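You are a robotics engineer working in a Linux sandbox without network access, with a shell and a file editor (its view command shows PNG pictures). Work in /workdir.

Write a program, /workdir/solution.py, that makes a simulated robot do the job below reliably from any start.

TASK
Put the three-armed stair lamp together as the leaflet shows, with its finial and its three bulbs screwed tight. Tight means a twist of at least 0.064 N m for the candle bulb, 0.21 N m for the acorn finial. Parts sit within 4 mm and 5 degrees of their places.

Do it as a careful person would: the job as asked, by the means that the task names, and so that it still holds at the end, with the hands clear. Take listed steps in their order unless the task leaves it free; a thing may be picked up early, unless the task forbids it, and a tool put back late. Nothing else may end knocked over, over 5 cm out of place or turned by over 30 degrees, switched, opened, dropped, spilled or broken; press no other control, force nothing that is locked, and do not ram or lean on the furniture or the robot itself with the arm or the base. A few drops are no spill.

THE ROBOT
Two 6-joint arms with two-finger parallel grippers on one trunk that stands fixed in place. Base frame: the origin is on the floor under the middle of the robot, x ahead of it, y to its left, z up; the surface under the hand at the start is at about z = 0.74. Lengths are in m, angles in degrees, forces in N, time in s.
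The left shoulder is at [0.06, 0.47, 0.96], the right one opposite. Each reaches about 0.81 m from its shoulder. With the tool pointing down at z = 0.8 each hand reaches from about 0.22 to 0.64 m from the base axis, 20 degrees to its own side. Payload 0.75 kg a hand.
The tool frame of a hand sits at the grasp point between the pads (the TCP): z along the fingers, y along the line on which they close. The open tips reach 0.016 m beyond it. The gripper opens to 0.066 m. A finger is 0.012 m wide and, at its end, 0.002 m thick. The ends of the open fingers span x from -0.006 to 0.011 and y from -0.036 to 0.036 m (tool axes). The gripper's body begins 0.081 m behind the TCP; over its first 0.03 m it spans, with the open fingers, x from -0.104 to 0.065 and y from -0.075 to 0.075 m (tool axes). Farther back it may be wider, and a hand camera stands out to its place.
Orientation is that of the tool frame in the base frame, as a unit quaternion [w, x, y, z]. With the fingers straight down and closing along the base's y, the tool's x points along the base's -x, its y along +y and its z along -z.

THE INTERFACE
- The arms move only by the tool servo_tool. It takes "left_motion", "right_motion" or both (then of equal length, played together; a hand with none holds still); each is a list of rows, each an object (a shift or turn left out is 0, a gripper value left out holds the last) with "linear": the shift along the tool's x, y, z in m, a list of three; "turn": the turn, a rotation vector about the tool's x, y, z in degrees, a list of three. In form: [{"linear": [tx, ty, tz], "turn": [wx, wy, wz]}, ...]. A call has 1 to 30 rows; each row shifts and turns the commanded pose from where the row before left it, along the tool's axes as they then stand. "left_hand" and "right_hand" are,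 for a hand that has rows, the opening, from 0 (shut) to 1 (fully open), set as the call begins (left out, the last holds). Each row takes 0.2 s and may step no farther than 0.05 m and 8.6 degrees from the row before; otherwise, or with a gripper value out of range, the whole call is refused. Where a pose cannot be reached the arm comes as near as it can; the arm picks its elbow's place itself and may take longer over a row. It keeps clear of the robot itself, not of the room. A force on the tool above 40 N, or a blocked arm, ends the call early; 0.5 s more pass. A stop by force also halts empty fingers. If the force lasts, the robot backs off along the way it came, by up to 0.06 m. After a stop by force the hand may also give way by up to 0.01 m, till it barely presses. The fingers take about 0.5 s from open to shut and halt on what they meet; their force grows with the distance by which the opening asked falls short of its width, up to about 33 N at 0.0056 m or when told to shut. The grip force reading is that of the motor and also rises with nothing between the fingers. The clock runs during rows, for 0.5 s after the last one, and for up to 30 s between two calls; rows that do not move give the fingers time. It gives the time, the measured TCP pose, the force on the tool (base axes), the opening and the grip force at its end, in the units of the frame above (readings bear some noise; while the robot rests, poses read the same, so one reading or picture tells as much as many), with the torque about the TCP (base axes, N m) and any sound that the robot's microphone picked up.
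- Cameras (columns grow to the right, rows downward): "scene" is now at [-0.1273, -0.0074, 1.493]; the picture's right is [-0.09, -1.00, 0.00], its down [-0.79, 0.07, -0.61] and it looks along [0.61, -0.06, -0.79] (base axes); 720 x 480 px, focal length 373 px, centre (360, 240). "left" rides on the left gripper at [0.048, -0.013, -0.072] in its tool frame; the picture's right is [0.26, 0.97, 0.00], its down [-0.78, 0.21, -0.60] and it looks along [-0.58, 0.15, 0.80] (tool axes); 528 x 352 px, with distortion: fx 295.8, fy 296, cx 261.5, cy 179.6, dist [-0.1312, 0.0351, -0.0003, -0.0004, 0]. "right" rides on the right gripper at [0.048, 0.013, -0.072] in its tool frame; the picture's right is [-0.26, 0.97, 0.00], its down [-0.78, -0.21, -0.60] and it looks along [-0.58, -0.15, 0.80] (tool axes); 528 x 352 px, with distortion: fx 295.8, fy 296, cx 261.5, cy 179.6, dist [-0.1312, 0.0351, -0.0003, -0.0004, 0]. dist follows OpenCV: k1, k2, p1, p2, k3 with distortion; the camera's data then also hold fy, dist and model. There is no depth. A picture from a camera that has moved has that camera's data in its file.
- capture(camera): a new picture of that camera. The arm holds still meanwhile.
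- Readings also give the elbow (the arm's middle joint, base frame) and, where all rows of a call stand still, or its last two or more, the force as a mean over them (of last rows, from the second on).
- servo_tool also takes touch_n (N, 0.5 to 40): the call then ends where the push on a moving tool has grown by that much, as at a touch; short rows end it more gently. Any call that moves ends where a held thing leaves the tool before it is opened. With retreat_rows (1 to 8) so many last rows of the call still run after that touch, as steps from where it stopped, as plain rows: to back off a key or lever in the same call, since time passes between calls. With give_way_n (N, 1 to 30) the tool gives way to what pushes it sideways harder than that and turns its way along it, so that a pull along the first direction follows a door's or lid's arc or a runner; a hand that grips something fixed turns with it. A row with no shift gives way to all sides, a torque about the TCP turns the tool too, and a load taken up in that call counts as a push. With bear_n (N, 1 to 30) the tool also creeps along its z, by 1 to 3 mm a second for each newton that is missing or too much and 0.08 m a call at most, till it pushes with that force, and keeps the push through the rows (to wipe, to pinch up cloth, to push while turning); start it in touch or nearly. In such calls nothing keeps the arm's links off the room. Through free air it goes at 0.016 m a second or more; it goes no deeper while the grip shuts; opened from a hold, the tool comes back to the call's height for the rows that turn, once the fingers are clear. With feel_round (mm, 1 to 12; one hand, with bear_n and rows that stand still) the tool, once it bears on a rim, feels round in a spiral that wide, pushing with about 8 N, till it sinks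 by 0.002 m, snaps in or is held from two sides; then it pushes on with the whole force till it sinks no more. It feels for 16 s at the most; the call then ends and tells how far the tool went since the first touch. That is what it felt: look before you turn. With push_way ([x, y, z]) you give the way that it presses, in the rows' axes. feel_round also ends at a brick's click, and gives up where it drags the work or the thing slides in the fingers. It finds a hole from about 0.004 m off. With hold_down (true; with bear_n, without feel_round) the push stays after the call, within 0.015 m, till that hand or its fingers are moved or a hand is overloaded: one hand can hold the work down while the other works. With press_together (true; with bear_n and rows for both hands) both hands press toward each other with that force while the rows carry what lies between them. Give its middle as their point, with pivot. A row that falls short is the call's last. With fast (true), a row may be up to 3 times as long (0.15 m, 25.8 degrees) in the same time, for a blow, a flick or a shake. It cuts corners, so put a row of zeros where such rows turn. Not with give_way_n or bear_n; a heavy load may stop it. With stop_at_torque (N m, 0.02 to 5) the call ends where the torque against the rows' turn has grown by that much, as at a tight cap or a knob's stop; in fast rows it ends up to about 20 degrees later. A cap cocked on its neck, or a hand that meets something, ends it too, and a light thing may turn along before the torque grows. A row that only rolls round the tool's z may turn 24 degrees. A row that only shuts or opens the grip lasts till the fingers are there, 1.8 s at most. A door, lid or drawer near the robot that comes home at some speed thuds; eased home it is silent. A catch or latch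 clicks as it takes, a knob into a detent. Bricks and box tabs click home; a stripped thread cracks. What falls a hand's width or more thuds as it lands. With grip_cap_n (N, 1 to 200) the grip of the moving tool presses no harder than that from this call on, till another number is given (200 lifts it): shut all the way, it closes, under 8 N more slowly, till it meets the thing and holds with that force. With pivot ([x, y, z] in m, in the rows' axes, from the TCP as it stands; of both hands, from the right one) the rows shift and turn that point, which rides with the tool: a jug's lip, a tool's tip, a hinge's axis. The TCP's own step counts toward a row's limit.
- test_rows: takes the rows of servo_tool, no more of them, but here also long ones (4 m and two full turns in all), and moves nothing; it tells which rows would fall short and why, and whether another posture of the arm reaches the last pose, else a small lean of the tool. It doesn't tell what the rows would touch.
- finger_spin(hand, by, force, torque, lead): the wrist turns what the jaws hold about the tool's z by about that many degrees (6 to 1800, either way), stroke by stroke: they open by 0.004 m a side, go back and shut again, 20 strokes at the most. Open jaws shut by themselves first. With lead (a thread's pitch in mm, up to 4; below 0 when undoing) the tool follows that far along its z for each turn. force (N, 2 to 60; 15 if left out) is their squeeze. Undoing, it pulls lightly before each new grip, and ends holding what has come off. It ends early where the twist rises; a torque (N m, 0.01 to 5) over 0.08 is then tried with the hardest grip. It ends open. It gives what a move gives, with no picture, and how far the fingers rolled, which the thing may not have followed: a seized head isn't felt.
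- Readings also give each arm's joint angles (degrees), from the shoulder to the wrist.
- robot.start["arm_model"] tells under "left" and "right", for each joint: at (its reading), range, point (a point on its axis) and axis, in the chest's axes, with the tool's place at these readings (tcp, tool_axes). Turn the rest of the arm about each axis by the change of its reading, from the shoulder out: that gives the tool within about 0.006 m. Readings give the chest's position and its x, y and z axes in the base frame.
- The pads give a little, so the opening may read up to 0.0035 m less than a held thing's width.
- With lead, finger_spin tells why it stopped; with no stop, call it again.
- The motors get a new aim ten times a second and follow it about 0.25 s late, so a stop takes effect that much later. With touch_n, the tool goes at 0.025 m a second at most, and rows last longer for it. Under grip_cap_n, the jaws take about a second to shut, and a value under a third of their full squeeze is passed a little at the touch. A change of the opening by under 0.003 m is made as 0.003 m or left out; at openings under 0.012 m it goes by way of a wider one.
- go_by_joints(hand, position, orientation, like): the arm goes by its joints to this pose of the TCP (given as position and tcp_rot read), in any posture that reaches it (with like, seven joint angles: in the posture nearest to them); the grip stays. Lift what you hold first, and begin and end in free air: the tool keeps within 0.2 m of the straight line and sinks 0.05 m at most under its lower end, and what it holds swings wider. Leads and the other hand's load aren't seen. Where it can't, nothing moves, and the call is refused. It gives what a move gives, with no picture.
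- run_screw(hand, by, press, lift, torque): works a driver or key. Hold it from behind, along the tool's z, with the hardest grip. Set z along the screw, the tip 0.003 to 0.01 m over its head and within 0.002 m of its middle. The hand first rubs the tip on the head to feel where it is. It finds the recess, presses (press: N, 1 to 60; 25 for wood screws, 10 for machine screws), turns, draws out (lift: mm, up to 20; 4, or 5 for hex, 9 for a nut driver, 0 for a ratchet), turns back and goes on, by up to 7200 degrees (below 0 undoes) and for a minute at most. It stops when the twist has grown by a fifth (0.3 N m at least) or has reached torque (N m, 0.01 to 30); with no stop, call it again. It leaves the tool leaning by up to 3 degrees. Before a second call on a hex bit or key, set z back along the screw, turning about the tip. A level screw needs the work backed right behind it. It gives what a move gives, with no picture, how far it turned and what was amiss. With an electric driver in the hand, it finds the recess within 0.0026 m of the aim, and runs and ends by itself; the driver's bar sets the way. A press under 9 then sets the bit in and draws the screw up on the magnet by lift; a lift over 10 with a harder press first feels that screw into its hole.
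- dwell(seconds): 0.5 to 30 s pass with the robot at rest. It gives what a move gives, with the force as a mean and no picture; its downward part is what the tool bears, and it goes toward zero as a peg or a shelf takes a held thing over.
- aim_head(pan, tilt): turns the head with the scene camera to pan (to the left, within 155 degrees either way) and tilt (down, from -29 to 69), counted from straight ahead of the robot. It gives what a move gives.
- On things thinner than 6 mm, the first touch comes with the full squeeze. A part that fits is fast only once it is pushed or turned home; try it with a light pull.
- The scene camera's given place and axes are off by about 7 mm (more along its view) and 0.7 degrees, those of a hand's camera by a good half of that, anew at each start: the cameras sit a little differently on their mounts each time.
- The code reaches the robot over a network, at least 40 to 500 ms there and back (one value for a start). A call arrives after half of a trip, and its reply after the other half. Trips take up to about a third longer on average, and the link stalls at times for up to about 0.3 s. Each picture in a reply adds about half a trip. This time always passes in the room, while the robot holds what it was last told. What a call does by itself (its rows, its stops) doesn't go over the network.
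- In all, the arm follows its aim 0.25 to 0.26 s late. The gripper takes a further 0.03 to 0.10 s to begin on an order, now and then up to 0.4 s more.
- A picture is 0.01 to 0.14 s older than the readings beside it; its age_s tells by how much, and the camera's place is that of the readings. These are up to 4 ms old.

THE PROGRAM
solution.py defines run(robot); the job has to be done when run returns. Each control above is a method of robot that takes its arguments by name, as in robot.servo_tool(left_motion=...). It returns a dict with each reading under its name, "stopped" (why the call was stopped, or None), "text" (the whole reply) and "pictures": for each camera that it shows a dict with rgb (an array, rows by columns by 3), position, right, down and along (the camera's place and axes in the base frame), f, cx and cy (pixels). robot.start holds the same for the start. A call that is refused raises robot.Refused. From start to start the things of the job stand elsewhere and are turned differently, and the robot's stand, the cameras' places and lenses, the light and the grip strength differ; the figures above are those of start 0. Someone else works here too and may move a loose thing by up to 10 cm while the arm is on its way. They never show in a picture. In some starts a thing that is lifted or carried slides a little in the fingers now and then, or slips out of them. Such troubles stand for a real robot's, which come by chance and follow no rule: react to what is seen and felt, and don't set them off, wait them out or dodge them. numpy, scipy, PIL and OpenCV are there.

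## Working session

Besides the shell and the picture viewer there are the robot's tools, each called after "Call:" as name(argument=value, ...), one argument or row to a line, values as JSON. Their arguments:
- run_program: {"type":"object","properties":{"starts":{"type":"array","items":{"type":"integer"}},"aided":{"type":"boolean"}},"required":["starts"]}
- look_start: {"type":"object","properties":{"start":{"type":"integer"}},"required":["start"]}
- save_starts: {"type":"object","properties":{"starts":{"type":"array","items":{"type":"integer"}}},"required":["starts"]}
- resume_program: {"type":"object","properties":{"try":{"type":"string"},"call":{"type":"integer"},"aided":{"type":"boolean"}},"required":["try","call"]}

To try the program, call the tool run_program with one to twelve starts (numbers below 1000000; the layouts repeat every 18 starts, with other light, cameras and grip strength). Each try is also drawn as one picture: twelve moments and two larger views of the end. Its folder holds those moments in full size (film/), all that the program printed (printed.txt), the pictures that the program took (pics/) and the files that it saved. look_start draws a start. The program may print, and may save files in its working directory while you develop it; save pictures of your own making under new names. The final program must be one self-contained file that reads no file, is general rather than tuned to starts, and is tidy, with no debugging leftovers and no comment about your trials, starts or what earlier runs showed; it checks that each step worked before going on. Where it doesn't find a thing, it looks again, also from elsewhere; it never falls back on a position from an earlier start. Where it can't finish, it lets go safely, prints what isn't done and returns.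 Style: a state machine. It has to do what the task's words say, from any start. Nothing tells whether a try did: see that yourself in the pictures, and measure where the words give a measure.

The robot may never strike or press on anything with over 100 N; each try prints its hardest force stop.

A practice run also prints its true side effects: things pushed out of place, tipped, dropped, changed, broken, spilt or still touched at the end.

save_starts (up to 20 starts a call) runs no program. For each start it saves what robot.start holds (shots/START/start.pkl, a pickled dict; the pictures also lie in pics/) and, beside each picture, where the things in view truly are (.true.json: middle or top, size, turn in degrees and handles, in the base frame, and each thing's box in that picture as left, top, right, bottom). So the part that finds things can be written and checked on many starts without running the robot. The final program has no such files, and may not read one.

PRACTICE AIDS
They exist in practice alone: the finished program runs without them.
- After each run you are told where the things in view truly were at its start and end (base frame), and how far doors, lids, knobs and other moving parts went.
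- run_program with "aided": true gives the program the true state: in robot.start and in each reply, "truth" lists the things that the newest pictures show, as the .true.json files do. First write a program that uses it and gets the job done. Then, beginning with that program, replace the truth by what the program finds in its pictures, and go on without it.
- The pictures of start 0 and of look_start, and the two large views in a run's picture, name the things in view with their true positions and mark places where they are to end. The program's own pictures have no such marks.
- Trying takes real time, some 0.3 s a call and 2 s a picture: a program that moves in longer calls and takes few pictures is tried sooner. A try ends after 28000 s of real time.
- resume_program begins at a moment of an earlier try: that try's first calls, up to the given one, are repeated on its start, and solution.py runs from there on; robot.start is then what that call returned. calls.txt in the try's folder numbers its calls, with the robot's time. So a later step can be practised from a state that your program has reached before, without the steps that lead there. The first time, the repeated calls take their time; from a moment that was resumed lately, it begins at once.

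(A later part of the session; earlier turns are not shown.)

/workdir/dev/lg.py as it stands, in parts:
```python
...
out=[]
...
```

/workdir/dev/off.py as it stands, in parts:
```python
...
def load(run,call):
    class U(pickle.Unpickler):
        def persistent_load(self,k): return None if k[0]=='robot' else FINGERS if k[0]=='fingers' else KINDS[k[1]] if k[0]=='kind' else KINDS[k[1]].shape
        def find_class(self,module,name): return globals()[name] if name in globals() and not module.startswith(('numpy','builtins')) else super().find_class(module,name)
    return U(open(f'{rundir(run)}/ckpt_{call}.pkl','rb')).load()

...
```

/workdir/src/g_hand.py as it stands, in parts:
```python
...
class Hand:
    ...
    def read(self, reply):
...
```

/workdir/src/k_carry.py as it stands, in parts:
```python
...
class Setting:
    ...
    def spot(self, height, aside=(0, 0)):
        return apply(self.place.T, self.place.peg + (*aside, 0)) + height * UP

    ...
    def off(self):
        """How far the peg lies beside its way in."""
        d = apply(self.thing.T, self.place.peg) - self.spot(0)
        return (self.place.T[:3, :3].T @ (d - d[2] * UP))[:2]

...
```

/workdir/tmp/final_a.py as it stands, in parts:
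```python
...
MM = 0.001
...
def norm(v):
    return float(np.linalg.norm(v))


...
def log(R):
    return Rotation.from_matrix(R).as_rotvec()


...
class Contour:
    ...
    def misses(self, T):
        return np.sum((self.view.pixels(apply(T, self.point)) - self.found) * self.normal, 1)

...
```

Call:
run_program(
  starts=[179,180,181,182,183,184,185,186,187,188,189,190],
  aided=true,
)

```text
start 179: the program ran to its end; ended at 1653 s after 1066 calls; force stops 0; side effects: none; picture: runs/043_start179/film.png
truly, at the start (base frame, m): lamp foot middle [0.381, -0.095, 0.834], turned -90.0 degrees; lamp arm middle [0.493, 0.416, 0.771], turned -13.0 degrees; fluted shade middle [0.507, -0.127, 0.78], turned -63.0 degrees; lamp arm middle [0.49, 0.043, 0.771], turned -171.0 degrees; fluted shade middle [0.709, -0.311, 0.78], turned -50.0 degrees; lamp arm middle [0.481, 0.188, 0.785], turned -1.0 degrees; fluted shade middle [0.558, -0.33, 0.78], turned 129.0 degrees; hub cover middle [0.33, 0.073, 0.754], turned 82.0 degrees; turned column middle [0.33, 0.163, 0.77], turned 176.0 degrees; candle bulb middle [0.329, -0.298, 0.753], turned -87.0 degrees; candle bulb middle [0.6, -0.428, 0.753], turned 126.0 degrees; candle bulb middle [0.368, -0.409, 0.753], turned 139.0 degrees; acorn finial middle [0.325, -0.207, 0.754], turned -93.0 degrees; arm holder middle [0.477, 0.268, 0.757], turned -91.0 degrees; bulb holder middle [0.44, -0.3, 0.75], turned -90.0 degrees; leaflet middle [0.678, 0.019, 0.873], turned -93.0 degrees
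truly, at the end (base frame, m): lamp foot middle [0.34, 0.098, 0.834], turned -105.0 degrees; lamp arm middle [0.288, 0.047, 0.824], turned -136.0 degrees; fluted shade middle [0.314, 0.204, 0.865], turned -19.0 degrees; lamp arm middle [0.322, 0.17, 0.824], turned 104.0 degrees; fluted shade middle [0.447, 0.071, 0.865], turned -21.0 degrees; lamp arm middle [0.412, 0.08, 0.824], turned -15.0 degrees; fluted shade middle [0.263, 0.023, 0.865], turned -172.0 degrees; hub cover middle [0.34, 0.099, 0.842], turned 127.0 degrees; turned column middle [0.34, 0.098, 0.886], turned -172.0 degrees; candle bulb middle [0.446, 0.071, 0.879], turned -40.0 degrees; candle bulb middle [0.262, 0.022, 0.879], turned -33.0 degrees; candle bulb middle [0.314, 0.204, 0.879], turned -125.0 degrees; acorn finial middle [0.34, 0.098, 0.935], turned -153.0 degrees; bulb holder middle [0.44, -0.3, 0.75], turned -90.0 degrees; arm holder middle [0.477, 0.268, 0.757], turned -91.0 degrees
belief shifted before shade
Setback: the arm is not where it was.
Setback: the arm is not where it was.
The lamp is together.

start 180: the program ran to its end; ended at 1934 s after 966 calls; force stops 0; side effects: none; picture: runs/043_start180/film.png
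truly, at the start (base frame, m): lamp foot middle [0.487, 0.046, 0.834], turned 165.0 degrees; lamp arm middle [0.449, 0.46, 0.771], turned -177.0 degrees; fluted shade middle [0.613, -0.27, 0.78], turned 29.0 degrees; lamp arm middle [0.494, 0.286, 0.785], turned 1.0 degrees; fluted shade middle [0.708, -0.379, 0.78], turned -138.0 degrees; lamp arm middle [0.606, 0.316, 0.771], turned 85.0 degrees; fluted shade middle [0.451, -0.441, 0.78], turned 42.0 degrees; hub cover middle [0.334, 0.236, 0.754], turned -26.0 degrees; turned column middle [0.288, 0.383, 0.77], turned -8.0 degrees; candle bulb middle [0.349, 0.032, 0.753], turned -142.0 degrees; candle bulb middle [0.326, -0.117, 0.753], turned -102.0 degrees; candle bulb middle [0.331, -0.273, 0.753], turned -106.0 degrees; acorn finial middle [0.316, -0.209, 0.754], turned -31.0 degrees; bulb holder middle [0.44, -0.25, 0.75], turned -90.0 degrees; arm holder middle [0.489, 0.286, 0.757], turned -89.0 degrees; leaflet middle [0.704, 0.03, 0.873], turned -90.0 degrees
truly, at the end (base frame, m): lamp foot middle [0.339, 0.069, 0.834], turned 153.0 degrees; lamp arm middle [0.413, 0.071, 0.824], turned 2.0 degrees; fluted shade middle [0.289, -0.027, 0.865], turned 134.0 degrees; lamp arm middle [0.305, 0.004, 0.824], turned -118.0 degrees; fluted shade middle [0.448, 0.073, 0.865], turned -107.0 degrees; lamp arm middle [0.299, 0.131, 0.824], turned 123.0 degrees; fluted shade middle [0.281, 0.16, 0.865], turned -75.0 degrees; hub cover middle [0.339, 0.069, 0.842], turned -66.0 degrees; turned column middle [0.339, 0.069, 0.886], turned -35.0 degrees; candle bulb middle [0.288, -0.027, 0.879], turned -40.0 degrees; candle bulb middle [0.28, 0.16, 0.879], turned -135.0 degrees; candle bulb middle [0.448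, 0.072, 0.879], turned -96.0 degrees; acorn finial middle [0.339, 0.069, 0.935], turned 150.0 degrees; arm holder middle [0.489, 0.286, 0.757], turned -89.0 degrees; bulb holder middle [0.44, -0.25, 0.75], turned -90.0 degrees
belief shifted before finial
Setback: the foot is not where it was.
The lamp is together.

start 181: the program ran to its end; ended at 1526 s after 958 calls; force stops 0; side effects: none; picture: runs/043_start181/film.png
truly, at the start (base frame, m): lamp foot middle [0.422, 0.01, 0.834], turned -83.0 degrees; lamp arm middle [0.49, 0.486, 0.771], turned -86.0 degrees; fluted shade middle [0.323, -0.254, 0.78], turned 109.0 degrees; lamp arm middle [0.608, 0.325, 0.771], turned -104.0 degrees; fluted shade middle [0.424, -0.478, 0.78], turned -167.0 degrees; lamp arm middle [0.342, 0.342, 0.771], turned -9.0 degrees; fluted shade middle [0.646, -0.287, 0.78], turned 163.0 degrees; hub cover middle [0.331, 0.211, 0.754], turned 173.0 degrees; turned column middle [0.385, 0.465, 0.77], turned 95.0 degrees; candle bulb middle [0.341, -0.346, 0.753], turned -113.0 degrees; candle bulb middle [0.506, -0.178, 0.753], turned -121.0 degrees; candle bulb middle [0.324, -0.134, 0.753], turned -10.0 degrees; acorn finial middle [0.544, 0.053, 0.754], turned 158.0 degrees; bulb holder middle [0.44, -0.25, 0.75], turned -90.0 degrees; arm holder middle [0.462, 0.297, 0.757], turned -89.0 degrees; leaflet middle [0.704, 0.03, 0.873], turned -90.0 degrees
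truly, at the end (base frame, m): lamp foot middle [0.331, 0.064, 0.834], turned -94.0 degrees; lamp arm middle [0.405, 0.057, 0.824], turned -6.0 degrees; fluted shade middle [0.286, 0.164, 0.865], turned -75.0 degrees; lamp arm middle [0.289, 0.003, 0.824], turned -125.0 degrees; fluted shade middle [0.439, 0.054, 0.865], turned 82.0 degrees; lamp arm middle [0.3, 0.131, 0.824], turned 114.0 degrees; fluted shade middle [0.269, -0.025, 0.865], turned 83.0 degrees; hub cover middle [0.331, 0.064, 0.842], turned 153.0 degrees; turned column middle [0.331, 0.064, 0.886], turned 31.0 degrees; candle bulb middle [0.286, 0.164, 0.879], turned -78.0 degrees; candle bulb middle [0.269, -0.026, 0.879], turned -36.0 degrees; candle bulb middle [0.44, 0.054, 0.879], turned -79.0 degrees; acorn finial middle [0.331, 0.064, 0.935], turned 154.0 degrees; arm holder middle [0.462, 0.297, 0.757], turned -89.0 degrees; bulb holder middle [0.44, -0.25, 0.75], turned -90.0 degrees
belief shifted before bulb
Setback: the arm is not where it was.
Setback: the arm is not where it was.
The lamp is together.

start 182: the program ran to its end; ended at 2123 s after 1161 calls; force stops 0; side effects: none; picture: runs/043_start182/film.png
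truly, at the start (base frame, m): lamp foot middle [0.5, 0.068, 0.834], turned -180.0 degrees; lamp arm middle [0.497, 0.438, 0.771], turned -147.0 degrees; fluted shade middle [0.324, -0.114, 0.78], turned -110.0 degrees; lamp arm middle [0.506, 0.298, 0.779], turned -13.0 degrees; fluted shade middle [0.515, -0.206, 0.78], turned -102.0 degrees; lamp arm middle [0.321, 0.212, 0.771], turned -109.0 degrees; fluted shade middle [0.582, -0.114, 0.78], turned 35.0 degrees; hub cover middle [0.335, 0.408, 0.754], turned -26.0 degrees; turned column middle [0.356, 0.512, 0.77], turned 24.0 degrees; candle bulb middle [0.365, -0.026, 0.753], turned -73.0 degrees; candle bulb middle [0.303, -0.237, 0.753], turned -59.0 degrees; candle bulb middle [0.305, 0.078, 0.753], turned 163.0 degrees; acorn finial middle [0.577, -0.307, 0.754], turned 26.0 degrees; bulb holder middle [0.44, -0.15, 0.75], turned -90.0 degrees; arm holder middle [0.486, 0.285, 0.757], turned -84.0 degrees; leaflet middle [0.686, 0.158, 0.873], turned -89.0 degrees
truly, at the end (base frame, m): lamp foot middle [0.341, 0.094, 0.834], turned -174.0 degrees; lamp arm middle [0.274, 0.125, 0.824], turned 155.0 degrees; fluted shade middle [0.428, 0.159, 0.865], turned -29.0 degrees; lamp arm middle [0.4, 0.138, 0.824], turned 37.0 degrees; fluted shade middle [0.242, 0.139, 0.865], turned 9.0 degrees; lamp arm middle [0.347, 0.02, 0.824], turned -86.0 degrees; fluted shade middle [0.349, -0.014, 0.865], turned 152.0 degrees; hub cover middle [0.341, 0.094, 0.842], turned -47.0 degrees; turned column middle [0.341, 0.094, 0.886], turned -18.0 degrees; candle bulb middle [0.242, 0.14, 0.879], turned -133.0 degrees; candle bulb middle [0.349, -0.015, 0.879], turned 0.0 degrees; candle bulb middle [0.428,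 0.159, 0.879], turned -92.0 degrees; acorn finial middle [0.341, 0.094, 0.935], turned 133.0 degrees; arm holder middle [0.486, 0.283, 0.757], turned -84.0 degrees; bulb holder middle [0.44, -0.15, 0.75], turned -90.0 degrees
belief shifted before column
Setback: the foot is not where it was.
The lamp is together.

start 183: the program ran to its end; ended at 1575 s after 991 calls; force stops 0; side effects: none; picture: runs/043_start183/film.png
truly, at the start (base frame, m): lamp foot middle [0.478, -0.056, 0.834], turned -175.0 degrees; lamp arm middle [0.534, 0.471, 0.771], turned 132.0 degrees; fluted shade middle [0.587, -0.435, 0.78], turned -66.0 degrees; lamp arm middle [0.5, 0.308, 0.785], turned -3.0 degrees; fluted shade middle [0.323, -0.21, 0.78], turned -28.0 degrees; lamp arm middle [0.495, 0.228, 0.785], turned -3.0 degrees; fluted shade middle [0.474, -0.44, 0.78], turned -93.0 degrees; hub cover middle [0.388, 0.108, 0.754], turned 29.0 degrees; turned column middle [0.355, 0.347, 0.77], turned -175.0 degrees; candle bulb middle [0.33, -0.085, 0.753], turned 153.0 degrees; candle bulb middle [0.61, -0.324, 0.753], turned -8.0 degrees; candle bulb middle [0.327, -0.362, 0.753], turned 149.0 degrees; acorn finial middle [0.618, -0.235, 0.754], turned -15.0 degrees; bulb holder middle [0.44, -0.25, 0.75], turned -90.0 degrees; leaflet middle [0.686, 0.054, 0.873], turned -91.0 degrees; arm holder middle [0.494, 0.308, 0.757], turned -93.0 degrees
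truly, at the end (base frame, m): lamp foot middle [0.353, 0.092, 0.834], turned -178.0 degrees; lamp arm middle [0.287, 0.127, 0.824], turned 151.0 degrees; fluted shade middle [0.355, -0.016, 0.865], turned 145.0 degrees; lamp arm middle [0.355, 0.018, 0.824], turned -89.0 degrees; fluted shade middle [0.444, 0.151, 0.865], turned -86.0 degrees; lamp arm middle [0.415, 0.132, 0.824], turned 33.0 degrees; fluted shade middle [0.257, 0.143, 0.865], turned 122.0 degrees; hub cover middle [0.353, 0.093, 0.842], turned -125.0 degrees; turned column middle [0.353, 0.092, 0.886], turned 142.0 degrees; candle bulb middle [0.355, -0.017, 0.879], turned -59.0 degrees; candle bulb middle [0.256, 0.144, 0.879], turned -135.0 degrees; candle bulb middle [0.444, 0.152, 0.879], turned -108.0 degrees; acorn finial middle [0.353, 0.092, 0.935], turned -151.0 degrees; arm holder middle [0.494, 0.308, 0.757], turned -93.0 degrees; bulb holder middle [0.44, -0.25, 0.75], turned -90.0 degrees
belief shifted before bulb
Setback: the arm is not where it was.
Setback: the arm is not where it was.
The lamp is together.

start 184: the program ran to its end; ended at 2896 s after 1700 calls; force stops 1, the hardest at 40 N; side effects: none; picture: runs/043_start184/film.png
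truly, at the start (base frame, m): lamp foot middle [0.502, 0.116, 0.834], turned -96.0 degrees; lamp arm middle [0.532, 0.587, 0.771], turned -83.0 degrees; fluted shade middle [0.532, -0.027, 0.78], turned 49.0 degrees; lamp arm middle [0.523, 0.428, 0.779], turned -98.0 degrees; fluted shade middle [0.329, -0.226, 0.78], turned -43.0 degrees; lamp arm middle [0.39, 0.543, 0.771], turned 48.0 degrees; fluted shade middle [0.604, -0.134, 0.78], turned 178.0 degrees; hub cover middle [0.327, 0.306, 0.754], turned -3.0 degrees; turned column middle [0.43, 0.259, 0.77], turned -61.0 degrees; candle bulb middle [0.369, -0.011, 0.753], turned -69.0 degrees; candle bulb middle [0.361, -0.097, 0.753], turned -87.0 degrees; candle bulb middle [0.456, -0.317, 0.753], turned 140.0 degrees; acorn finial middle [0.531, -0.173, 0.754], turned 4.0 degrees; bulb holder middle [0.44, -0.15, 0.75], turned -90.0 degrees; arm holder middle [0.47, 0.416, 0.757], turned -94.0 degrees; leaflet middle [0.704, 0.13, 0.873], turned -90.0 degrees
truly, at the end (base frame, m): lamp foot middle [0.396, 0.183, 0.834], turned -97.0 degrees; lamp arm middle [0.366, 0.251, 0.825], turned 114.0 degrees; fluted shade middle [0.532, -0.027, 0.78], turned 49.0 degrees; lamp arm middle [0.352, 0.124, 0.825], turned -126.0 degrees; fluted shade middle [0.329, -0.226, 0.78], turned -43.0 degrees; lamp arm middle [0.469, 0.174, 0.825], turned -8.0 degrees; fluted shade middle [0.604, -0.134, 0.78], turned 178.0 degrees; hub cover middle [0.396, 0.183, 0.842], turned -74.0 degrees; turned column middle [0.395, 0.184, 0.886], turned -60.0 degrees; candle bulb middle [0.352, 0.283, 0.879], turned -43.0 degrees; candle bulb middle [0.503, 0.169, 0.879], turned -145.0 degrees; acorn finial middle [0.396, 0.183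, 0.935], turned 167.0 degrees; arm holder middle [0.47, 0.415, 0.757], turned -94.0 degrees; bulb holder middle [0.44, -0.15, 0.75], turned -90.0 degrees
belief shifted before bulb
Setback: the arm is not where it was.
Setback: the arm is not where it was.
Setback: the right hand has run into something.
Setback: the left arm did not get where it was sent: stopped (left hand): the force on the tool passed its limit at 40 N (the readings are from after the stop); the commanded pose is now the measured one.
Setback: the bulb is nowhere to be seen.
Setback: the bulb is nowhere to be seen.
Not done: shade, shade, shade, bulb.

start 185: the program ran to its end; ended at 1948 s after 1109 calls; force stops 0; side effects: none; picture: runs/043_start185/film.png
truly, at the start (base frame, m): lamp foot middle [0.506, 0.113, 0.834], turned 178.0 degrees; lamp arm middle [0.343, 0.5, 0.771], turned -71.0 degrees; fluted shade middle [0.553, -0.227, 0.78], turned 77.0 degrees; lamp arm middle [0.493, 0.5, 0.771], turned 180.0 degrees; fluted shade middle [0.335, -0.338, 0.78], turned -90.0 degrees; lamp arm middle [0.359, 0.277, 0.771], turned 90.0 degrees; fluted shade middle [0.665, -0.246, 0.78], turned -138.0 degrees; hub cover middle [0.321, 0.147, 0.754], turned 170.0 degrees; turned column middle [0.389, 0.369, 0.77], turned 85.0 degrees; candle bulb middle [0.348, -0.245, 0.753], turned 157.0 degrees; candle bulb middle [0.409, -0.022, 0.753], turned 159.0 degrees; candle bulb middle [0.554, -0.358, 0.753], turned 33.0 degrees; acorn finial middle [0.318, -0.099, 0.754], turned 56.0 degrees; bulb holder middle [0.44, -0.2, 0.75], turned -90.0 degrees; arm holder middle [0.489, 0.35, 0.757], turned -90.0 degrees; leaflet middle [0.701, 0.109, 0.873], turned -90.0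 degrees
truly, at the end (base frame, m): lamp foot middle [0.363, 0.152, 0.834], turned 161.0 degrees; lamp arm middle [0.435, 0.167, 0.824], turned 12.0 degrees; fluted shade middle [0.47, 0.174, 0.865], turned 126.0 degrees; lamp arm middle [0.316, 0.209, 0.824], turned 129.0 degrees; fluted shade middle [0.294, 0.237, 0.865], turned 175.0 degrees; lamp arm middle [0.339, 0.082, 0.824], turned -109.0 degrees; fluted shade middle [0.326, 0.05, 0.865], turned -128.0 degrees; hub cover middle [0.364, 0.152, 0.842], turned 154.0 degrees; turned column middle [0.364, 0.152, 0.886], turned 64.0 degrees; candle bulb middle [0.293, 0.236, 0.879], turned 33.0 degrees; candle bulb middle [0.47, 0.174, 0.879], turned -107.0 degrees; candle bulb middle [0.327, 0.049, 0.879], turned -74.0 degrees; acorn finial middle [0.363, 0.152, 0.935], turned 142.0 degrees; arm holder middle [0.489, 0.35, 0.757], turned -90.0 degrees; bulb holder middle [0.44, -0.2, 0.75], turned -90.0 degrees
belief shifted before shade
Setback: the right hand has run into something.
Setback: the shade does not show in the fingers as it should.
Setback: the shade does not show in the fingers as it should.
Setback: the shade does not show in the fingers as it should.
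Setback: the shade does not show in the fingers as it should.
Setback: the shade does not show in the fingers as it should.
The lamp is together.

start 186: the program ran to its end; ended at 3711 s after 1973 calls; force stops 0; side effects: none; picture: runs/043_start186/film.png
truly, at the start (base frame, m): lamp foot middle [0.492, -0.005, 0.834], turned -99.0 degrees; lamp arm middle [0.416, 0.457, 0.759], turned -101.0 degrees; fluted shade middle [0.58, -0.196, 0.78], turned 145.0 degrees; lamp arm middle [0.585, 0.418, 0.771], turned 168.0 degrees; fluted shade middle [0.339, -0.21, 0.78], turned -61.0 degrees; lamp arm middle [0.514, 0.215, 0.785], turned 2.0 degrees; fluted shade middle [0.478, -0.452, 0.78], turned -169.0 degrees; hub cover middle [0.365, 0.249, 0.754], turned -149.0 degrees; turned column middle [0.307, 0.388, 0.77], turned 160.0 degrees; candle bulb middle [0.323, -0.365, 0.753], turned 103.0 degrees; candle bulb middle [0.534, -0.321, 0.753], turned -10.0 degrees; candle bulb middle [0.334, -0.037, 0.753], turned -89.0 degrees; acorn finial middle [0.331, 0.1, 0.754], turned 144.0 degrees; bulb holder middle [0.44, -0.25, 0.75], turned -90.0 degrees; arm holder middle [0.506, 0.295, 0.757], turned -88.0 degrees; leaflet middle [0.693, 0.131, 0.873], turned -89.0 degrees
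truly, at the end (base frame, m): lamp foot middle [0.334, 0.095, 0.834], turned -111.0 degrees; lamp arm middle [0.403, 0.068, 0.824], turned -21.0 degrees; fluted shade middle [0.595, -0.187, 0.78], turned -54.0 degrees; lamp arm middle [0.323, 0.168, 0.825], turned 98.0 degrees; fluted shade middle [0.436, 0.056, 0.865], turned 142.0 degrees; lamp arm middle [0.275, 0.05, 0.825], turned -143.0 degrees; fluted shade middle [0.483, -0.45, 0.78], turned 14.0 degrees; hub cover middle [0.334, 0.095, 0.842], turned -165.0 degrees; turned column middle [0.334, 0.095, 0.886], turned 122.0 degrees; candle bulb middle [0.436, 0.055, 0.879], turned -104.0 degrees; candle bulb middle [0.247, 0.028, 0.879], turned -62.0 degrees; candle bulb middle [0.318, 0.203, 0.879], turned -174.0 degrees; acorn finial middle [0.334, 0.095, 0.935], turned 113.0 degrees; bulb holder middle [0.44, -0.25, 0.75], turned -90.0 degrees; arm holder middle [0.506, 0.295, 0.757], turned -88.0 degrees
belief shifted before bulb
Setback: the shade does not find its way in.
Setback: the shade does not find its way in.
Setback: the shade does not find its way in.
Setback: the shade does not find its way in.
Setback: the shade does not find its way in.
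Setback: the shade does not find its way in.
Setback: the shade does not find its way in.
Setback: the shade does not find its way in.
Setback: the shade does not find its way in.
Setback: the right hand has run into something.
Setback: the right hand has run into something.
Setback: the right hand was stopped: stopped in row 7 (right hand): the held thing left the tool; the commanded pose is now the measured one.
Setback: the shade does not find its way in.
Setback: the shade does not find its way in.
Not done: shade, shade.

start 187: the program ran to its end; ended at 1863 s after 968 calls; force stops 0; side effects: none; picture: runs/043_start187/film.png
truly, at the start (base frame, m): lamp foot middle [0.515, 0.154, 0.834], turned -9.0 degrees; lamp arm middle [0.63, 0.538, 0.771], turned -162.0 degrees; fluted shade middle [0.572, -0.051, 0.78], turned -132.0 degrees; lamp arm middle [0.412, 0.298, 0.771], turned 23.0 degrees; fluted shade middle [0.556, -0.307, 0.78], turned -179.0 degrees; lamp arm middle [0.473, 0.57, 0.771], turned -31.0 degrees; fluted shade middle [0.404, -0.154, 0.78], turned 168.0 degrees; hub cover middle [0.377, 0.146, 0.754], turned 89.0 degrees; turned column middle [0.401, 0.421, 0.77], turned -34.0 degrees; candle bulb middle [0.412, -0.071, 0.753], turned -103.0 degrees; candle bulb middle [0.433, 0.015, 0.753], turned -66.0 degrees; candle bulb middle [0.356, 0.025, 0.753], turned 70.0 degrees; acorn finial middle [0.494, 0.02, 0.754], turned -180.0 degrees; bulb holder middle [0.49, -0.15, 0.75], turned -90.0 degrees; arm holder middle [0.538, 0.396, 0.757], turned -91.0 degrees
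truly, at the end (base frame, m): lamp foot middle [0.424, 0.209, 0.834], turned -14.0 degrees; lamp arm middle [0.442, 0.28, 0.824], turned 76.0 degrees; fluted shade middle [0.502, 0.133, 0.865], turned -73.0 degrees; lamp arm middle [0.477, 0.157, 0.824], turned -44.0 degrees; fluted shade middle [0.32, 0.18, 0.865], turned -45.0 degrees; lamp arm middle [0.353, 0.189, 0.824], turned -165.0 degrees; fluted shade middle [0.452, 0.315, 0.865], turned 92.0 degrees; hub cover middle [0.424, 0.208, 0.842], turned -142.0 degrees; turned column middle [0.423, 0.209, 0.886], turned -53.0 degrees; candle bulb middle [0.502, 0.133, 0.879], turned -55.0 degrees; candle bulb middle [0.319, 0.18, 0.879], turned 107.0 degrees; candle bulb middle [0.451, 0.315, 0.879], turned 53.0 degrees; acorn finial middle [0.424, 0.209, 0.935], turned -16.0 degrees; arm holder middle [0.538, 0.396, 0.757], turned -91.0 degrees
belief shifted before column
Setback: the bulb is not where it was.
The lamp is together.

start 188: the program ran to its end; ended at 1645 s after 1074 calls; force stops 0; side effects: none; picture: runs/043_start188/film.png
truly, at the start (base frame, m): lamp foot middle [0.435, 0.135, 0.834], turned 19.0 degrees; lamp arm middle [0.537, 0.522, 0.763], turned -33.0 degrees; fluted shade middle [0.301, -0.3, 0.78], turned 53.0 degrees; lamp arm middle [0.457, 0.431, 0.785], turned -6.0 degrees; fluted shade middle [0.43, -0.363, 0.78], turned -46.0 degrees; lamp arm middle [0.449, 0.352, 0.785], turned -6.0 degrees; fluted shade middle [0.585, -0.209, 0.78], turned -167.0 degrees; hub cover middle [0.286, 0.31, 0.754], turned -52.0 degrees; turned column middle [0.306, 0.501, 0.77], turned 174.0 degrees; candle bulb middle [0.478, -0.206, 0.753], turned 137.0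 degrees; candle bulb middle [0.411, -0.28, 0.753], turned -77.0 degrees; candle bulb middle [0.27, 0.052, 0.753], turned 135.0 degrees; acorn finial middle [0.308, -0.166, 0.754], turned 39.0 degrees; bulb holder middle [0.39, -0.15, 0.75], turned -90.0 degrees; leaflet middle [0.654, 0.13, 0.873], turned -90.0 degrees; arm holder middle [0.451, 0.432, 0.757], turned -96.0 degrees
truly, at the end (base frame, m): lamp foot middle [0.331, 0.128, 0.834], turned 17.0 degrees; lamp arm middle [0.31, 0.199, 0.824], turned 106.0 degrees; fluted shade middle [0.436, 0.1, 0.865], turned -111.0 degrees; lamp arm middle [0.279, 0.075, 0.824], turned -135.0 degrees; fluted shade middle [0.301, 0.233, 0.865], turned -166.0 degrees; lamp arm middle [0.402, 0.109, 0.824], turned -15.0 degrees; fluted shade middle [0.255, 0.049, 0.865], turned -43.0 degrees; hub cover middle [0.331, 0.127, 0.842], turned 96.0 degrees; turned column middle [0.331, 0.127, 0.886], turned 112.0 degrees; candle bulb middle [0.301, 0.233, 0.879], turned -161.0 degrees; candle bulb middle [0.436, 0.1, 0.879], turned 52.0 degrees; candle bulb middle [0.254, 0.05, 0.879], turned -116.0 degrees; acorn finial middle [0.331, 0.128, 0.935], turned 148.0 degrees; arm holder middle [0.451, 0.432, 0.757], turned -96.0 degrees; bulb holder middle [0.39, -0.15, 0.75], turned -90.0 degrees
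Setback: the foot is not where it was.
belief shifted before shade
The lamp is together.

start 189: the program ran to its end; ended at 980 s after 674 calls; force stops 0; side effects: lamp bulb2 on the floor; picture: runs/043_start189/film.png
truly, at the start (base frame, m): lamp foot middle [0.498, 0.066, 0.834], turned -100.0 degrees; lamp arm middle [0.444, 0.505, 0.771], turned 42.0 degrees; fluted shade middle [0.526, -0.126, 0.78], turned 11.0 degrees; lamp arm middle [0.47, 0.339, 0.785], turned -16.0 degrees; fluted shade middle [0.422, -0.416, 0.78], turned -81.0 degrees; lamp arm middle [0.448, 0.262, 0.785], turned -16.0 degrees; fluted shade middle [0.691, -0.336, 0.78], turned -44.0 degrees; hub cover middle [0.33, 0.017, 0.754], turned -82.0 degrees; turned column middle [0.608, 0.377, 0.77], turned -19.0 degrees; candle bulb middle [0.631, -0.231, 0.753], turned -69.0 degrees; candle bulb middle [0.376, -0.093, 0.753], turned 72.0 degrees; candle bulb middle [0.522, -0.332, 0.753], turned 49.0 degrees; acorn finial middle [0.314, -0.211, 0.754], turned 9.0 degrees; bulb holder middle [0.44, -0.25, 0.75], turned -90.0 degrees; arm holder middle [0.465, 0.34, 0.757], turned -106.0 degrees; leaflet middle [0.704, 0.03, 0.873], turned -90.0 degrees
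truly, at the end (base frame, m): lamp foot middle [0.371, 0.097, 0.834], turned -84.0 degrees; lamp arm middle [0.342, 0.029, 0.825], turned -114.0 degrees; fluted shade middle [0.526, -0.126, 0.78], turned 11.0 degrees; lamp arm middle [0.445, 0.105, 0.825], turned 6.0 degrees; fluted shade middle [0.422, -0.416, 0.78], turned -81.0 degrees; lamp arm middle [0.328, 0.156, 0.825], turned 126.0 degrees; fluted shade middle [0.691, -0.336, 0.78], turned -44.0 degrees; hub cover middle [0.372, 0.097, 0.842], turned -164.0 degrees; turned column middle [0.372, 0.096, 0.886], turned -59.0 degrees; candle bulb middle [0.631, -0.231, 0.753], turned -69.0 degrees; candle bulb middle [0.376, -0.093, 0.753], turned 72.0 degrees; acorn finial middle [0.371, 0.097, 0.935], turned -132.0 degrees; arm holder middle [0.465, 0.341, 0.757], turned -106.0 degrees; bulb holder middle [0.44, -0.25, 0.75], turned -90.0 degrees
Setback: the left hand was stopped: stopped in row 5 (left hand): the held thing left the tool; the commanded pose is now the measured one.
belief shifted before column
Setback: the bulb is nowhere to be seen.
Setback: the bulb is nowhere to be seen.
Not done: shade, shade, shade, bulb, bulb, bulb.

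start 190: the program ran to its end; ended at 1965 s after 1197 calls; force stops 0; side effects: none; picture: runs/043_start190/film.png
truly, at the start (base frame, m): lamp foot middle [0.51, 0.002, 0.834], turned 15.0 degrees; lamp arm middle [0.613, 0.447, 0.771], turned 81.0 degrees; fluted shade middle [0.64, -0.414, 0.78], turned 10.0 degrees; lamp arm middle [0.548, 0.281, 0.779], turned -3.0 degrees; fluted shade middle [0.598, -0.155, 0.78], turned 125.0 degrees; lamp arm middle [0.379, 0.46, 0.771], turned -2.0 degrees; fluted shade middle [0.715, -0.272, 0.78], turned -140.0 degrees; hub cover middle [0.397, 0.161, 0.754], turned 4.0 degrees; turned column middle [0.594, 0.137, 0.77], turned 32.0 degrees; candle bulb middle [0.481, -0.384, 0.753], turned -81.0 degrees; candle bulb middle [0.599, -0.316, 0.753], turned 67.0 degrees; candle bulb middle [0.412, -0.248, 0.753], turned -130.0 degrees; acorn finial middle [0.386, 0.032, 0.754], turned -123.0 degrees; bulb holder middle [0.49, -0.25, 0.75], turned -90.0 degrees; arm holder middle [0.511, 0.338, 0.757], turned -90.0 degrees
truly, at the end (base frame, m): lamp foot middle [0.384, 0.162, 0.834], turned 21.0 degrees; lamp arm middle [0.358, 0.231, 0.824], turned 110.0 degrees; fluted shade middle [0.346, 0.264, 0.865], turned -65.0 degrees; lamp arm middle [0.337, 0.105, 0.824], turned -130.0 degrees; fluted shade middle [0.314, 0.077, 0.865], turned 173.0 degrees; lamp arm middle [0.457, 0.152, 0.824], turned -7.0 degrees; fluted shade middle [0.492, 0.148, 0.865], turned -70.0 degrees; hub cover middle [0.384, 0.161, 0.842], turned 119.0 degrees; turned column middle [0.383, 0.162, 0.886], turned 31.0 degrees; candle bulb middle [0.346, 0.264, 0.879], turned 41.0 degrees; candle bulb middle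 [0.314, 0.078, 0.879], turned -120.0 degrees; candle bulb middle [0.492, 0.147, 0.879], turned -120.0 degrees; acorn finial middle [0.384, 0.162, 0.935], turned 126.0 degrees; arm holder middle [0.511, 0.338, 0.757], turned -90.0 degrees; bulb holder middle [0.49, -0.25, 0.75], turned -90.0 degrees
Setback: the left hand was stopped: stopped in row 4 (left hand): the held thing left the tool; the commanded pose is now the measured one.
belief shifted before cover
Setback: the foot is not where it was.
Setback: the cover cannot be set down as it is held.
Setback: the cover cannot be set down as it is held.
Setback: the cover cannot be set down as it is held.
Setback: the finial does not find its way in.
The lamp is together.
```

```bash
cd /workdir && python3 dev/brief.py 043_start184 | cut -c1-210 | tail -22;  python3 dev/brief.py 043_start186 | cut -c1-250 | tail -22; python3 dev/brief.py 043_start189 | cut -c1-210 | tail -5
```

```text
127 arm 8 l p25 y180 c0.43 ->foot(342,249) c1.39 relF [-0.28 1.75 14.8 ] lean 2/2
163 arm 8 l p20 y180 c0.6 push [4.21 -2.36 1.66]
178 arm 9 l p25 y180 c0.43 ->foot(330,61) c1.36 relF [-0.15 1.15 14.27] lean 2/2
213 arm 9 l p20 y180 c0.72 push [1.01 0.39 1.77]
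230 arm 7 l p25 y180 c0.47 ->foot(499,145) c1.17 relT [-3.58 0.65 12.8 ] lean 3/2
268 arm 7 l p20 y180 c0.77 push [0.85 0.03 1.74]
283 cover 10 l p-15 y315 c0.13 ->foot(391,152) c0.53 relT [0.44 -0.72 2.11] lean 1/0
331 column 14 l p0 y315 c0.14 ->foot(391,152) c0.07 relT [-0.58 0.16 1.64] lean 0/0
374 finial 15 r p90 y0 c0.44 ->None(287,-153) c0.53 relT  lean 90/90
404 finial 15 r p52 y0 c0.83 ->foot(391,152) c1.56 relT [-0.54 -0.67 9.32] lean 1/0
435 finial 15 l p0 y90 c0.58 !!517 made: belief shifted 17.21 [-10.09 -5.13 0. ]
517 bulb 11 l p-60 y180 c1.92 ->arm(306,226) c1.45 !!534 the arm is not where it was ->arm(306,226) c1.7 !!537 the arm is not where it was ->None(341,-136) c2.27 relT  lean 87/86 [survey 560]
579 bulb 12 l p-45 y180 c2.43 ->arm(344,251) c0.72 relT [-0.17 -0.62 8.65] lean 1/0
611 bulb 12 l p0 y345 c0.18
661 bulb 13 r p-68 y180 c1.29 ->arm(360,48) c2.32 relF [0.76 -0.02 5.49] lean 1/?
706 bulb 11 r p-75 y180 c1.29 ->arm(500,145) c4.19 relT [-0.17 0.46 8.82] lean 1/0
736 bulb 11 l p0 y105 c0.94
805 bulb 13 r p-68 y180 c1.82 ->arm(361,48) c2.33 relF [-1.77 3.72 9.99] lean 1/?
856 bulb 13 r p-68 y180 c2.02 ->arm(361,48) c3.38 relF [-1.33 0.06 5.21] lean 1/? !!901 the right hand has run into something [survey 902]
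930 bulb 13 r p-68 y180 c2.55 ->arm(342,87) c2.92 relF [-4.04 0.53 6.94] lean 2/?
976 bulb 13 r p-45 y180 c2.81 ->arm(343,86) c1.48 relF [0.61 -1.83 3.4 ] lean 0/?
1023 bulb 13 l p-68 y180 c4.89 ->arm(343,86) c6.34 relF [0.37 2.81 6.17] lean 0/? [survey 1067] [survey 1080] [survey 1097] [survey 1123] [survey 1149] [survey 1175] [survey 1209] [survey 1235] [survey 1255] [s
314 arm 8 l p20 y180 c4.65 ->foot(435,68) c4.18 relF [-1.06 0.78 11.05] lean 1/2
372 arm 8 l p20 y180 c1.03 push [-0.45 1.09 1.69]
390 cover 10 l p0 y345 c0.01 ->foot(330,99) c0.47 relT [0.68 0.08 1.04] lean 1/0
429 column 14 l p0 y345 c0.0 ->foot(330,99) c0.0 relT [-0.35 0. 2.03] lean 0/0
472 finial 15 l p75 y0 c2.95 ->foot(330,99) c2.85 relT [0.46 0.58 9.56] lean 1/0
505 finial 15 l p0 y105 c0.52 !!585 made: belief shifted -12.26 [-7.78 13.76 0. ]
585 bulb 13 r p-68 y180 c1.15 ->arm(230,55) c2.26 relT [0.39 -0.11 8.17] lean 1/0
619 bulb 13 r p0 y330 c0.17 [survey 682]
709 bulb 11 r p45 y0 c1.6 ->arm(419,38) c2.86 relT [0.25 0.26 8.86] lean 0/0
740 bulb 11 l p0 y105 c2.35
794 bulb 12 r p-90 y180 c0.96 ->None(379,-39) c1.57 relT  lean 85/86
823 bulb 12 r p-52 y180 c1.89 ->arm(302,202) c7.59 relT [-0.47 1.83 9.93] lean 1/0
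856 bulb 12 l p0 y0 c1.05
914 shade 4 r p8 y30 c0.03 ->arm(278,-4) c0.26 !!992 the shade does not find its way in ->arm(278,-4) c0.15 !!1059 the shade does not find its way in ->None(576,-187) c0.51 relT  lean 0/0
1076 shade 6 r p0 y0 c0.0 ->arm(278,-4) c0.07 !!1156 the shade does not find its way in ->arm(278,-3) c0.2 !!1221 the shade does not find its way in ->None(476,-445) c0.2 relT  lean 0/0
1241 shade 5 r p-38 y45 c0.47 ->arm(434,68) c0.74 relT [-0.72 1.53 -1.05] lean 1/0
1275 shade 4 r p8 y15 c0.13 ->arm(278,-3) c0.68 !!1351 the shade does not find its way in ->arm(278,-3) c0.57 !!1424 the shade does not find its way in ->None(580,-187) c0.56 relT  lean 2/0
1449 shade 6 r p0 y240 c0.06 ->arm(278,-3) c0.17 !!1522 the shade does not find its way in ->arm(278,-3) c0.03 !!1595 the shade does not find its way in ->None(477,-448) c0.06 relT  lean 0/0
1617 shade 6 r p0 y300 c0.07 ->arm(278,-3) c0.23 !!1693 the shade does not find its way in ->arm(276,7) c0.14 !!1706 the right hand has run into something ->None(478,-447) c0.2 relT  lean 0/0 [survey 1730]
1734 shade 4 r p-22 y30 c0.48 ->arm(276,8) c1.05 !!1756 the right hand has run into something ->None(585,-181) c0.73 relT  lean 1/0 [survey 1780]
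1784 shade 4 r p-15 y45 c0.61 !!1793 the right hand was stopped: stopped in row 7 (right hand): the
1798 shade 4 r p-22 y165 c0.66 ->arm(277,8) c0.81 !!1877 the shade does not find its way in ->arm(277,8) c0.84 !!1947 the shade does not find its way in ->None(589,-180) c0.72 relT  lean 0/0
270 cover 10 r p30 y135 c0.66 ->foot(375,99) c0.83 relT [0.47 0.56 1.15] lean 0/0 !!316 made: belief shifted 16.62 [-12.51 17.88 0. ]
316 column 14 l p0 y345 c0.0 ->foot(362,117) c0.0 relT [-0.73 0.31 1.59] lean 1/0
358 finial 15 r p60 y0 c0.66 ->foot(375,98) c2.2 relT [0.48 -0.41 8.88] lean 1/0
393 finial 15 l p0 y60 c0.16
478 bulb 11 r p-45 y180 c2.32 ->arm(288,165) c0.95 relF [-0.12 -1.06 7.08] lean 0/? [survey 528] [survey 536] !!600 the bulb is nowhere to be seen [survey 601] [survey 609] !!671 the bulb is nowhere to be seen
```

```bash
cd /workdir && cat > tmp/t.py <<'E'
exec(open('dev/off.py').read())
import os,re
nw=0; out={}
for d in sorted(glob.glob('runs/03[1478]_*')+glob.glob('runs/04[0-3]_*')):
    if not os.path.exists(d+'/log.pkl'): continue
    L=pickle.load(open(d+'/log.pkl','rb'))
    active=None; misses={}
    for n in L['notes']:
        if n[0]=='say':
            if n[2].startswith('take'): held=int(n[2].split()[2])
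            if n[2].startswith('put') and ' on arm [' in n[2]: active=n; spot=np.array([float(x) for x in re.findall(r'\[(.*?)\]',n[2])[0].split()])*MM; first=True
            elif n[2].startswith(('STATE let_go','TROUBLE')): active=None
        elif n[0]=='look':
            for j,nm,T,o in n[4]:
                if o is True: misses[j]=0
                elif o is False: misses[j]=misses.get(j,0)+1
            if not active: continue
            arms=[(norm(T[:2,3]-spot[:2]),j) for j,nm,T,o in n[4] if nm=='arm']; pj=min(arms)[1]
            foot=next((T for j,nm,T,o in n[4] if nm=='foot'),None)
            if foot is None: continue
            own=any(o is True for j,nm,T,o in n[4] if nm=='bulb' and j!=held and norm(T[:2,3]-spot[:2])<.03)
            outer=any(o is True for j,nm,T,o in n[4] if nm in('arm','bulb','shade') and j!=held and norm(T[:2,3]-foot[:2,3])<.125 and T[2,3]>.8)
            nw+=1
            if misses.get(pj,0)>=(1 if first else 2) and not own: out.setdefault((d[5:],active[1],active[2][4:9]),[]).append((n[1],misses[pj],outer))
            first=False
print(nw,len(out))
for k,o in out.items(): print(k,o[:5])
E
python3 tmp/t.py | cut -c1-160; python3 dev/lg.py 043_start186 585 700 | grep -E "follow|find|TROUBLE|inspect|survey" | cut -c1-120;  python3 dev/lg.py 043_start184 517 1070 | grep -E "follow|find|TROUBLE|survey" | cut -c1-120 | head -40
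```

```text
2912 39
('031_start109', 876, 'shade') [(910, 3, True)]
('037_start143', 966, 'shade') [(969, 2, True), (973, 2, True)]
('037_start143', 1006, 'shade') [(1020, 5, False), (1037, 2, False), (1046, 2, False), (1048, 2, False), (1051, 2, True)]
('037_start143', 1088, 'shade') [(1101, 3, True), (1105, 3, False), (1113, 3, False), (1115, 3, False), (1118, 3, False)]
('038_start148', 1001, 'shade') [(1035, 2, True), (1039, 3, True), (1050, 3, True), (1054, 3, True)]
('040_start164', 1054, 'shade') [(1057, 1, True)]
('042_start168', 771, 'shade') [(787, 2, False), (789, 3, False), (792, 4, False), (797, 5, False), (802, 6, False)]
('042_start168', 984, 'shade') [(988, 8, True)]
('042_start168', 998, 'shade') [(1001, 8, True), (1007, 9, True), (1017, 9, True), (1019, 10, True), (1022, 11, True)]
('043_start179', 878, 'shade') [(881, 1, False)]
('043_start179', 882, 'shade') [(884, 2, False)]
('043_start181', 532, 'bulb ') [(538, 1, False)]
('043_start181', 539, 'bulb ') [(541, 2, False)]
('043_start182', 606, 'bulb ') [(626, 2, False)]
('043_start183', 532, 'bulb ') [(537, 1, False)]
('043_start183', 538, 'bulb ') [(540, 2, False)]
('043_start184', 529, 'bulb ') [(534, 1, False)]
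('043_start184', 535, 'bulb ') [(537, 2, False)]
('043_start184', 672, 'bulb ') [(675, 10, True), (677, 11, True), (684, 12, True), (686, 13, True)]
('043_start184', 814, 'bulb ') [(818, 28, True), (820, 29, True), (827, 30, True), (829, 31, True), (831, 32, True)]
('043_start184', 866, 'bulb ') [(870, 41, True), (872, 42, True), (878, 43, True), (880, 44, True)]
('043_start184', 942, 'bulb ') [(946, 54, True), (948, 55, True), (955, 56, True), (957, 57, True), (959, 58, True)]
('043_start184', 987, 'bulb ') [(992, 63, True), (994, 64, True), (1001, 65, True), (1003, 66, True)]
('043_start184', 1040, 'bulb ') [(1045, 73, True), (1047, 74, True), (1051, 75, True), (1053, 76, True), (1055, 77, True)]
('043_start186', 926, 'shade') [(929, 1, True), (933, 2, True), (938, 3, True), (940, 4, True), (943, 5, True)]
('043_start186', 994, 'shade') [(997, 18, True), (1001, 19, True), (1007, 20, True), (1009, 21, True), (1012, 22, True)]
('043_start186', 1087, 'shade') [(1090, 34, True), (1094, 35, True), (1100, 36, True), (1102, 37, True), (1105, 38, True)]
('043_start186', 1158, 'shade') [(1161, 51, True), (1166, 52, True), (1171, 53, True), (1173, 54, True), (1176, 55, True)]
('043_start186', 1287, 'shade') [(1290, 70, True), (1294, 71, True), (1300, 71, True), (1302, 71, True), (1305, 71, True)]
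('043_start186', 1356, 'shade') [(1358, 79, True), (1363, 80, True), (1371, 81, True), (1373, 82, True), (1376, 83, True)]
('043_start186', 1459, 'shade') [(1463, 96, False), (1467, 96, True), (1473, 97, True), (1475, 98, True), (1478, 99, True)]
('043_start186', 1527, 'shade') [(1529, 110, True), (1533, 110, True), (1539, 111, True), (1541, 111, True), (1544, 112, True)]
('043_start186', 1627, 'shade') [(1630, 125, True), (1634, 126, True), (1640, 127, True), (1642, 128, True), (1645, 129, True)]
('043_start186', 1695, 'shade') [(1699, 4, True), (1705, 5, True)]
('043_start186', 1746, 'shade') [(1749, 7, False), (1755, 7, False)]
('043_start186', 1810, 'shade') [(1816, 10, True), (1819, 11, True), (1828, 12, True), (1830, 13, True), (1833, 14, True)]
('043_start186', 1882, 'shade') [(1884, 22, True), (1887, 23, False), (1892, 24, False), (1894, 25, False), (1897, 26, False)]
('043_start187', 518, 'bulb ') [(523, 1, False), (525, 2, False), (530, 3, False), (532, 4, False)]
('043_start189', 493, 'bulb ') [(498, 13, False), (500, 14, False), (509, 15, False), (511, 16, False)]
585 TROUBLE made: belief shifted -12.26 [-7.78 13.76  0.  ]
673 STATE inspect
680 find foot 3 0.41 False [297.02 132.27 834.02]
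680 find foot 3 0.42 False [296.74 116.14 833.17]
682 find foot 3 0.4 False [328.84 100.31 834.01]
682 find foot 3 0.41 False [329.33  98.9  833.94]
682 STATE survey
686 follow 0.22 0.11 -9.0 [  4. -16.   0.]
686 find foot 3 0.43 False [265.43  81.93 833.99]
689 find foot 3 0.45 False [329.28  98.07 833.94]
691 find foot 3 0.47 False [329.49  98.19 833.46]
696 find foot 3 0.54 False [327.65  99.63 833.75]
699 find foot 3 0.38 False [328.46  97.65 834.  ]
517 TROUBLE made: belief shifted 17.21 [-10.09  -5.13   0.  ]
534 TROUBLE the arm is not where it was
537 TROUBLE the arm is not where it was
560 STATE survey
564 follow 0.29 0.2 -18.0 [8. 4. 0.]
568 find arm 8 0.46 False [394.97 216.39 760.84]
568 find arm 8 0.49 False [390.33 228.66 772.23]
572 find foot 3 0.5 False [390.93 152.18 834.59]
572 find foot 3 0.49 False [390.89 152.28 834.58]
574 find foot 3 0.58 False [391.28 152.49 833.5 ]
698 find bulb 13 0.45 False [346.35  30.2  753.66]
698 find bulb 13 0.47 False [346.11  37.01 753.59]
700 find bulb 13 1.04 False [369.87  11.74 753.23]
706 find bulb 13 1.08 False [369.96  11.61 753.03]
805 find bulb 13 1.07 False [371.05 -52.13 753.7 ]
842 find bulb 13 1.04 False [386.69   8.05 753.21]
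844 find bulb 13 1.06 False [386.75   7.18 753.53]
856 find bulb 13 1.07 False [393.28 -32.2  753.68]
892 find bulb 13 0.9 False [278.61  38.28 753.59]
894 find bulb 13 0.87 False [278.31  37.69 752.12]
901 TROUBLE the right hand has run into something
902 STATE survey
906 follow 0.26 0.01 -21.0 [16. 20.  0.]
910 find bulb 13 0.95 False [278.03  37.94 752.56]
930 find bulb 13 0.92 False [276.82 -27.02 753.24]
970 find bulb 13 0.86 False [380.7   33.67 753.12]
976 find bulb 13 1.07 False [379.79  34.73 753.6 ]
1016 find bulb 13 0.98 False [371.52  48.65 754.08]
1023 find bulb 13 1.05 False [370.45  47.71 753.62]
1065 find bulb 13 0.52 False [289.26  82.5  753.94]
1065 find bulb 13 0.5 False [289.65  82.84 753.83]
1067 find bulb 13 0.55 False [344.08 104.24 753.41]
1067 find bulb 13 0.55 False [343.52 104.74 753.5 ]
1067 STATE survey
```

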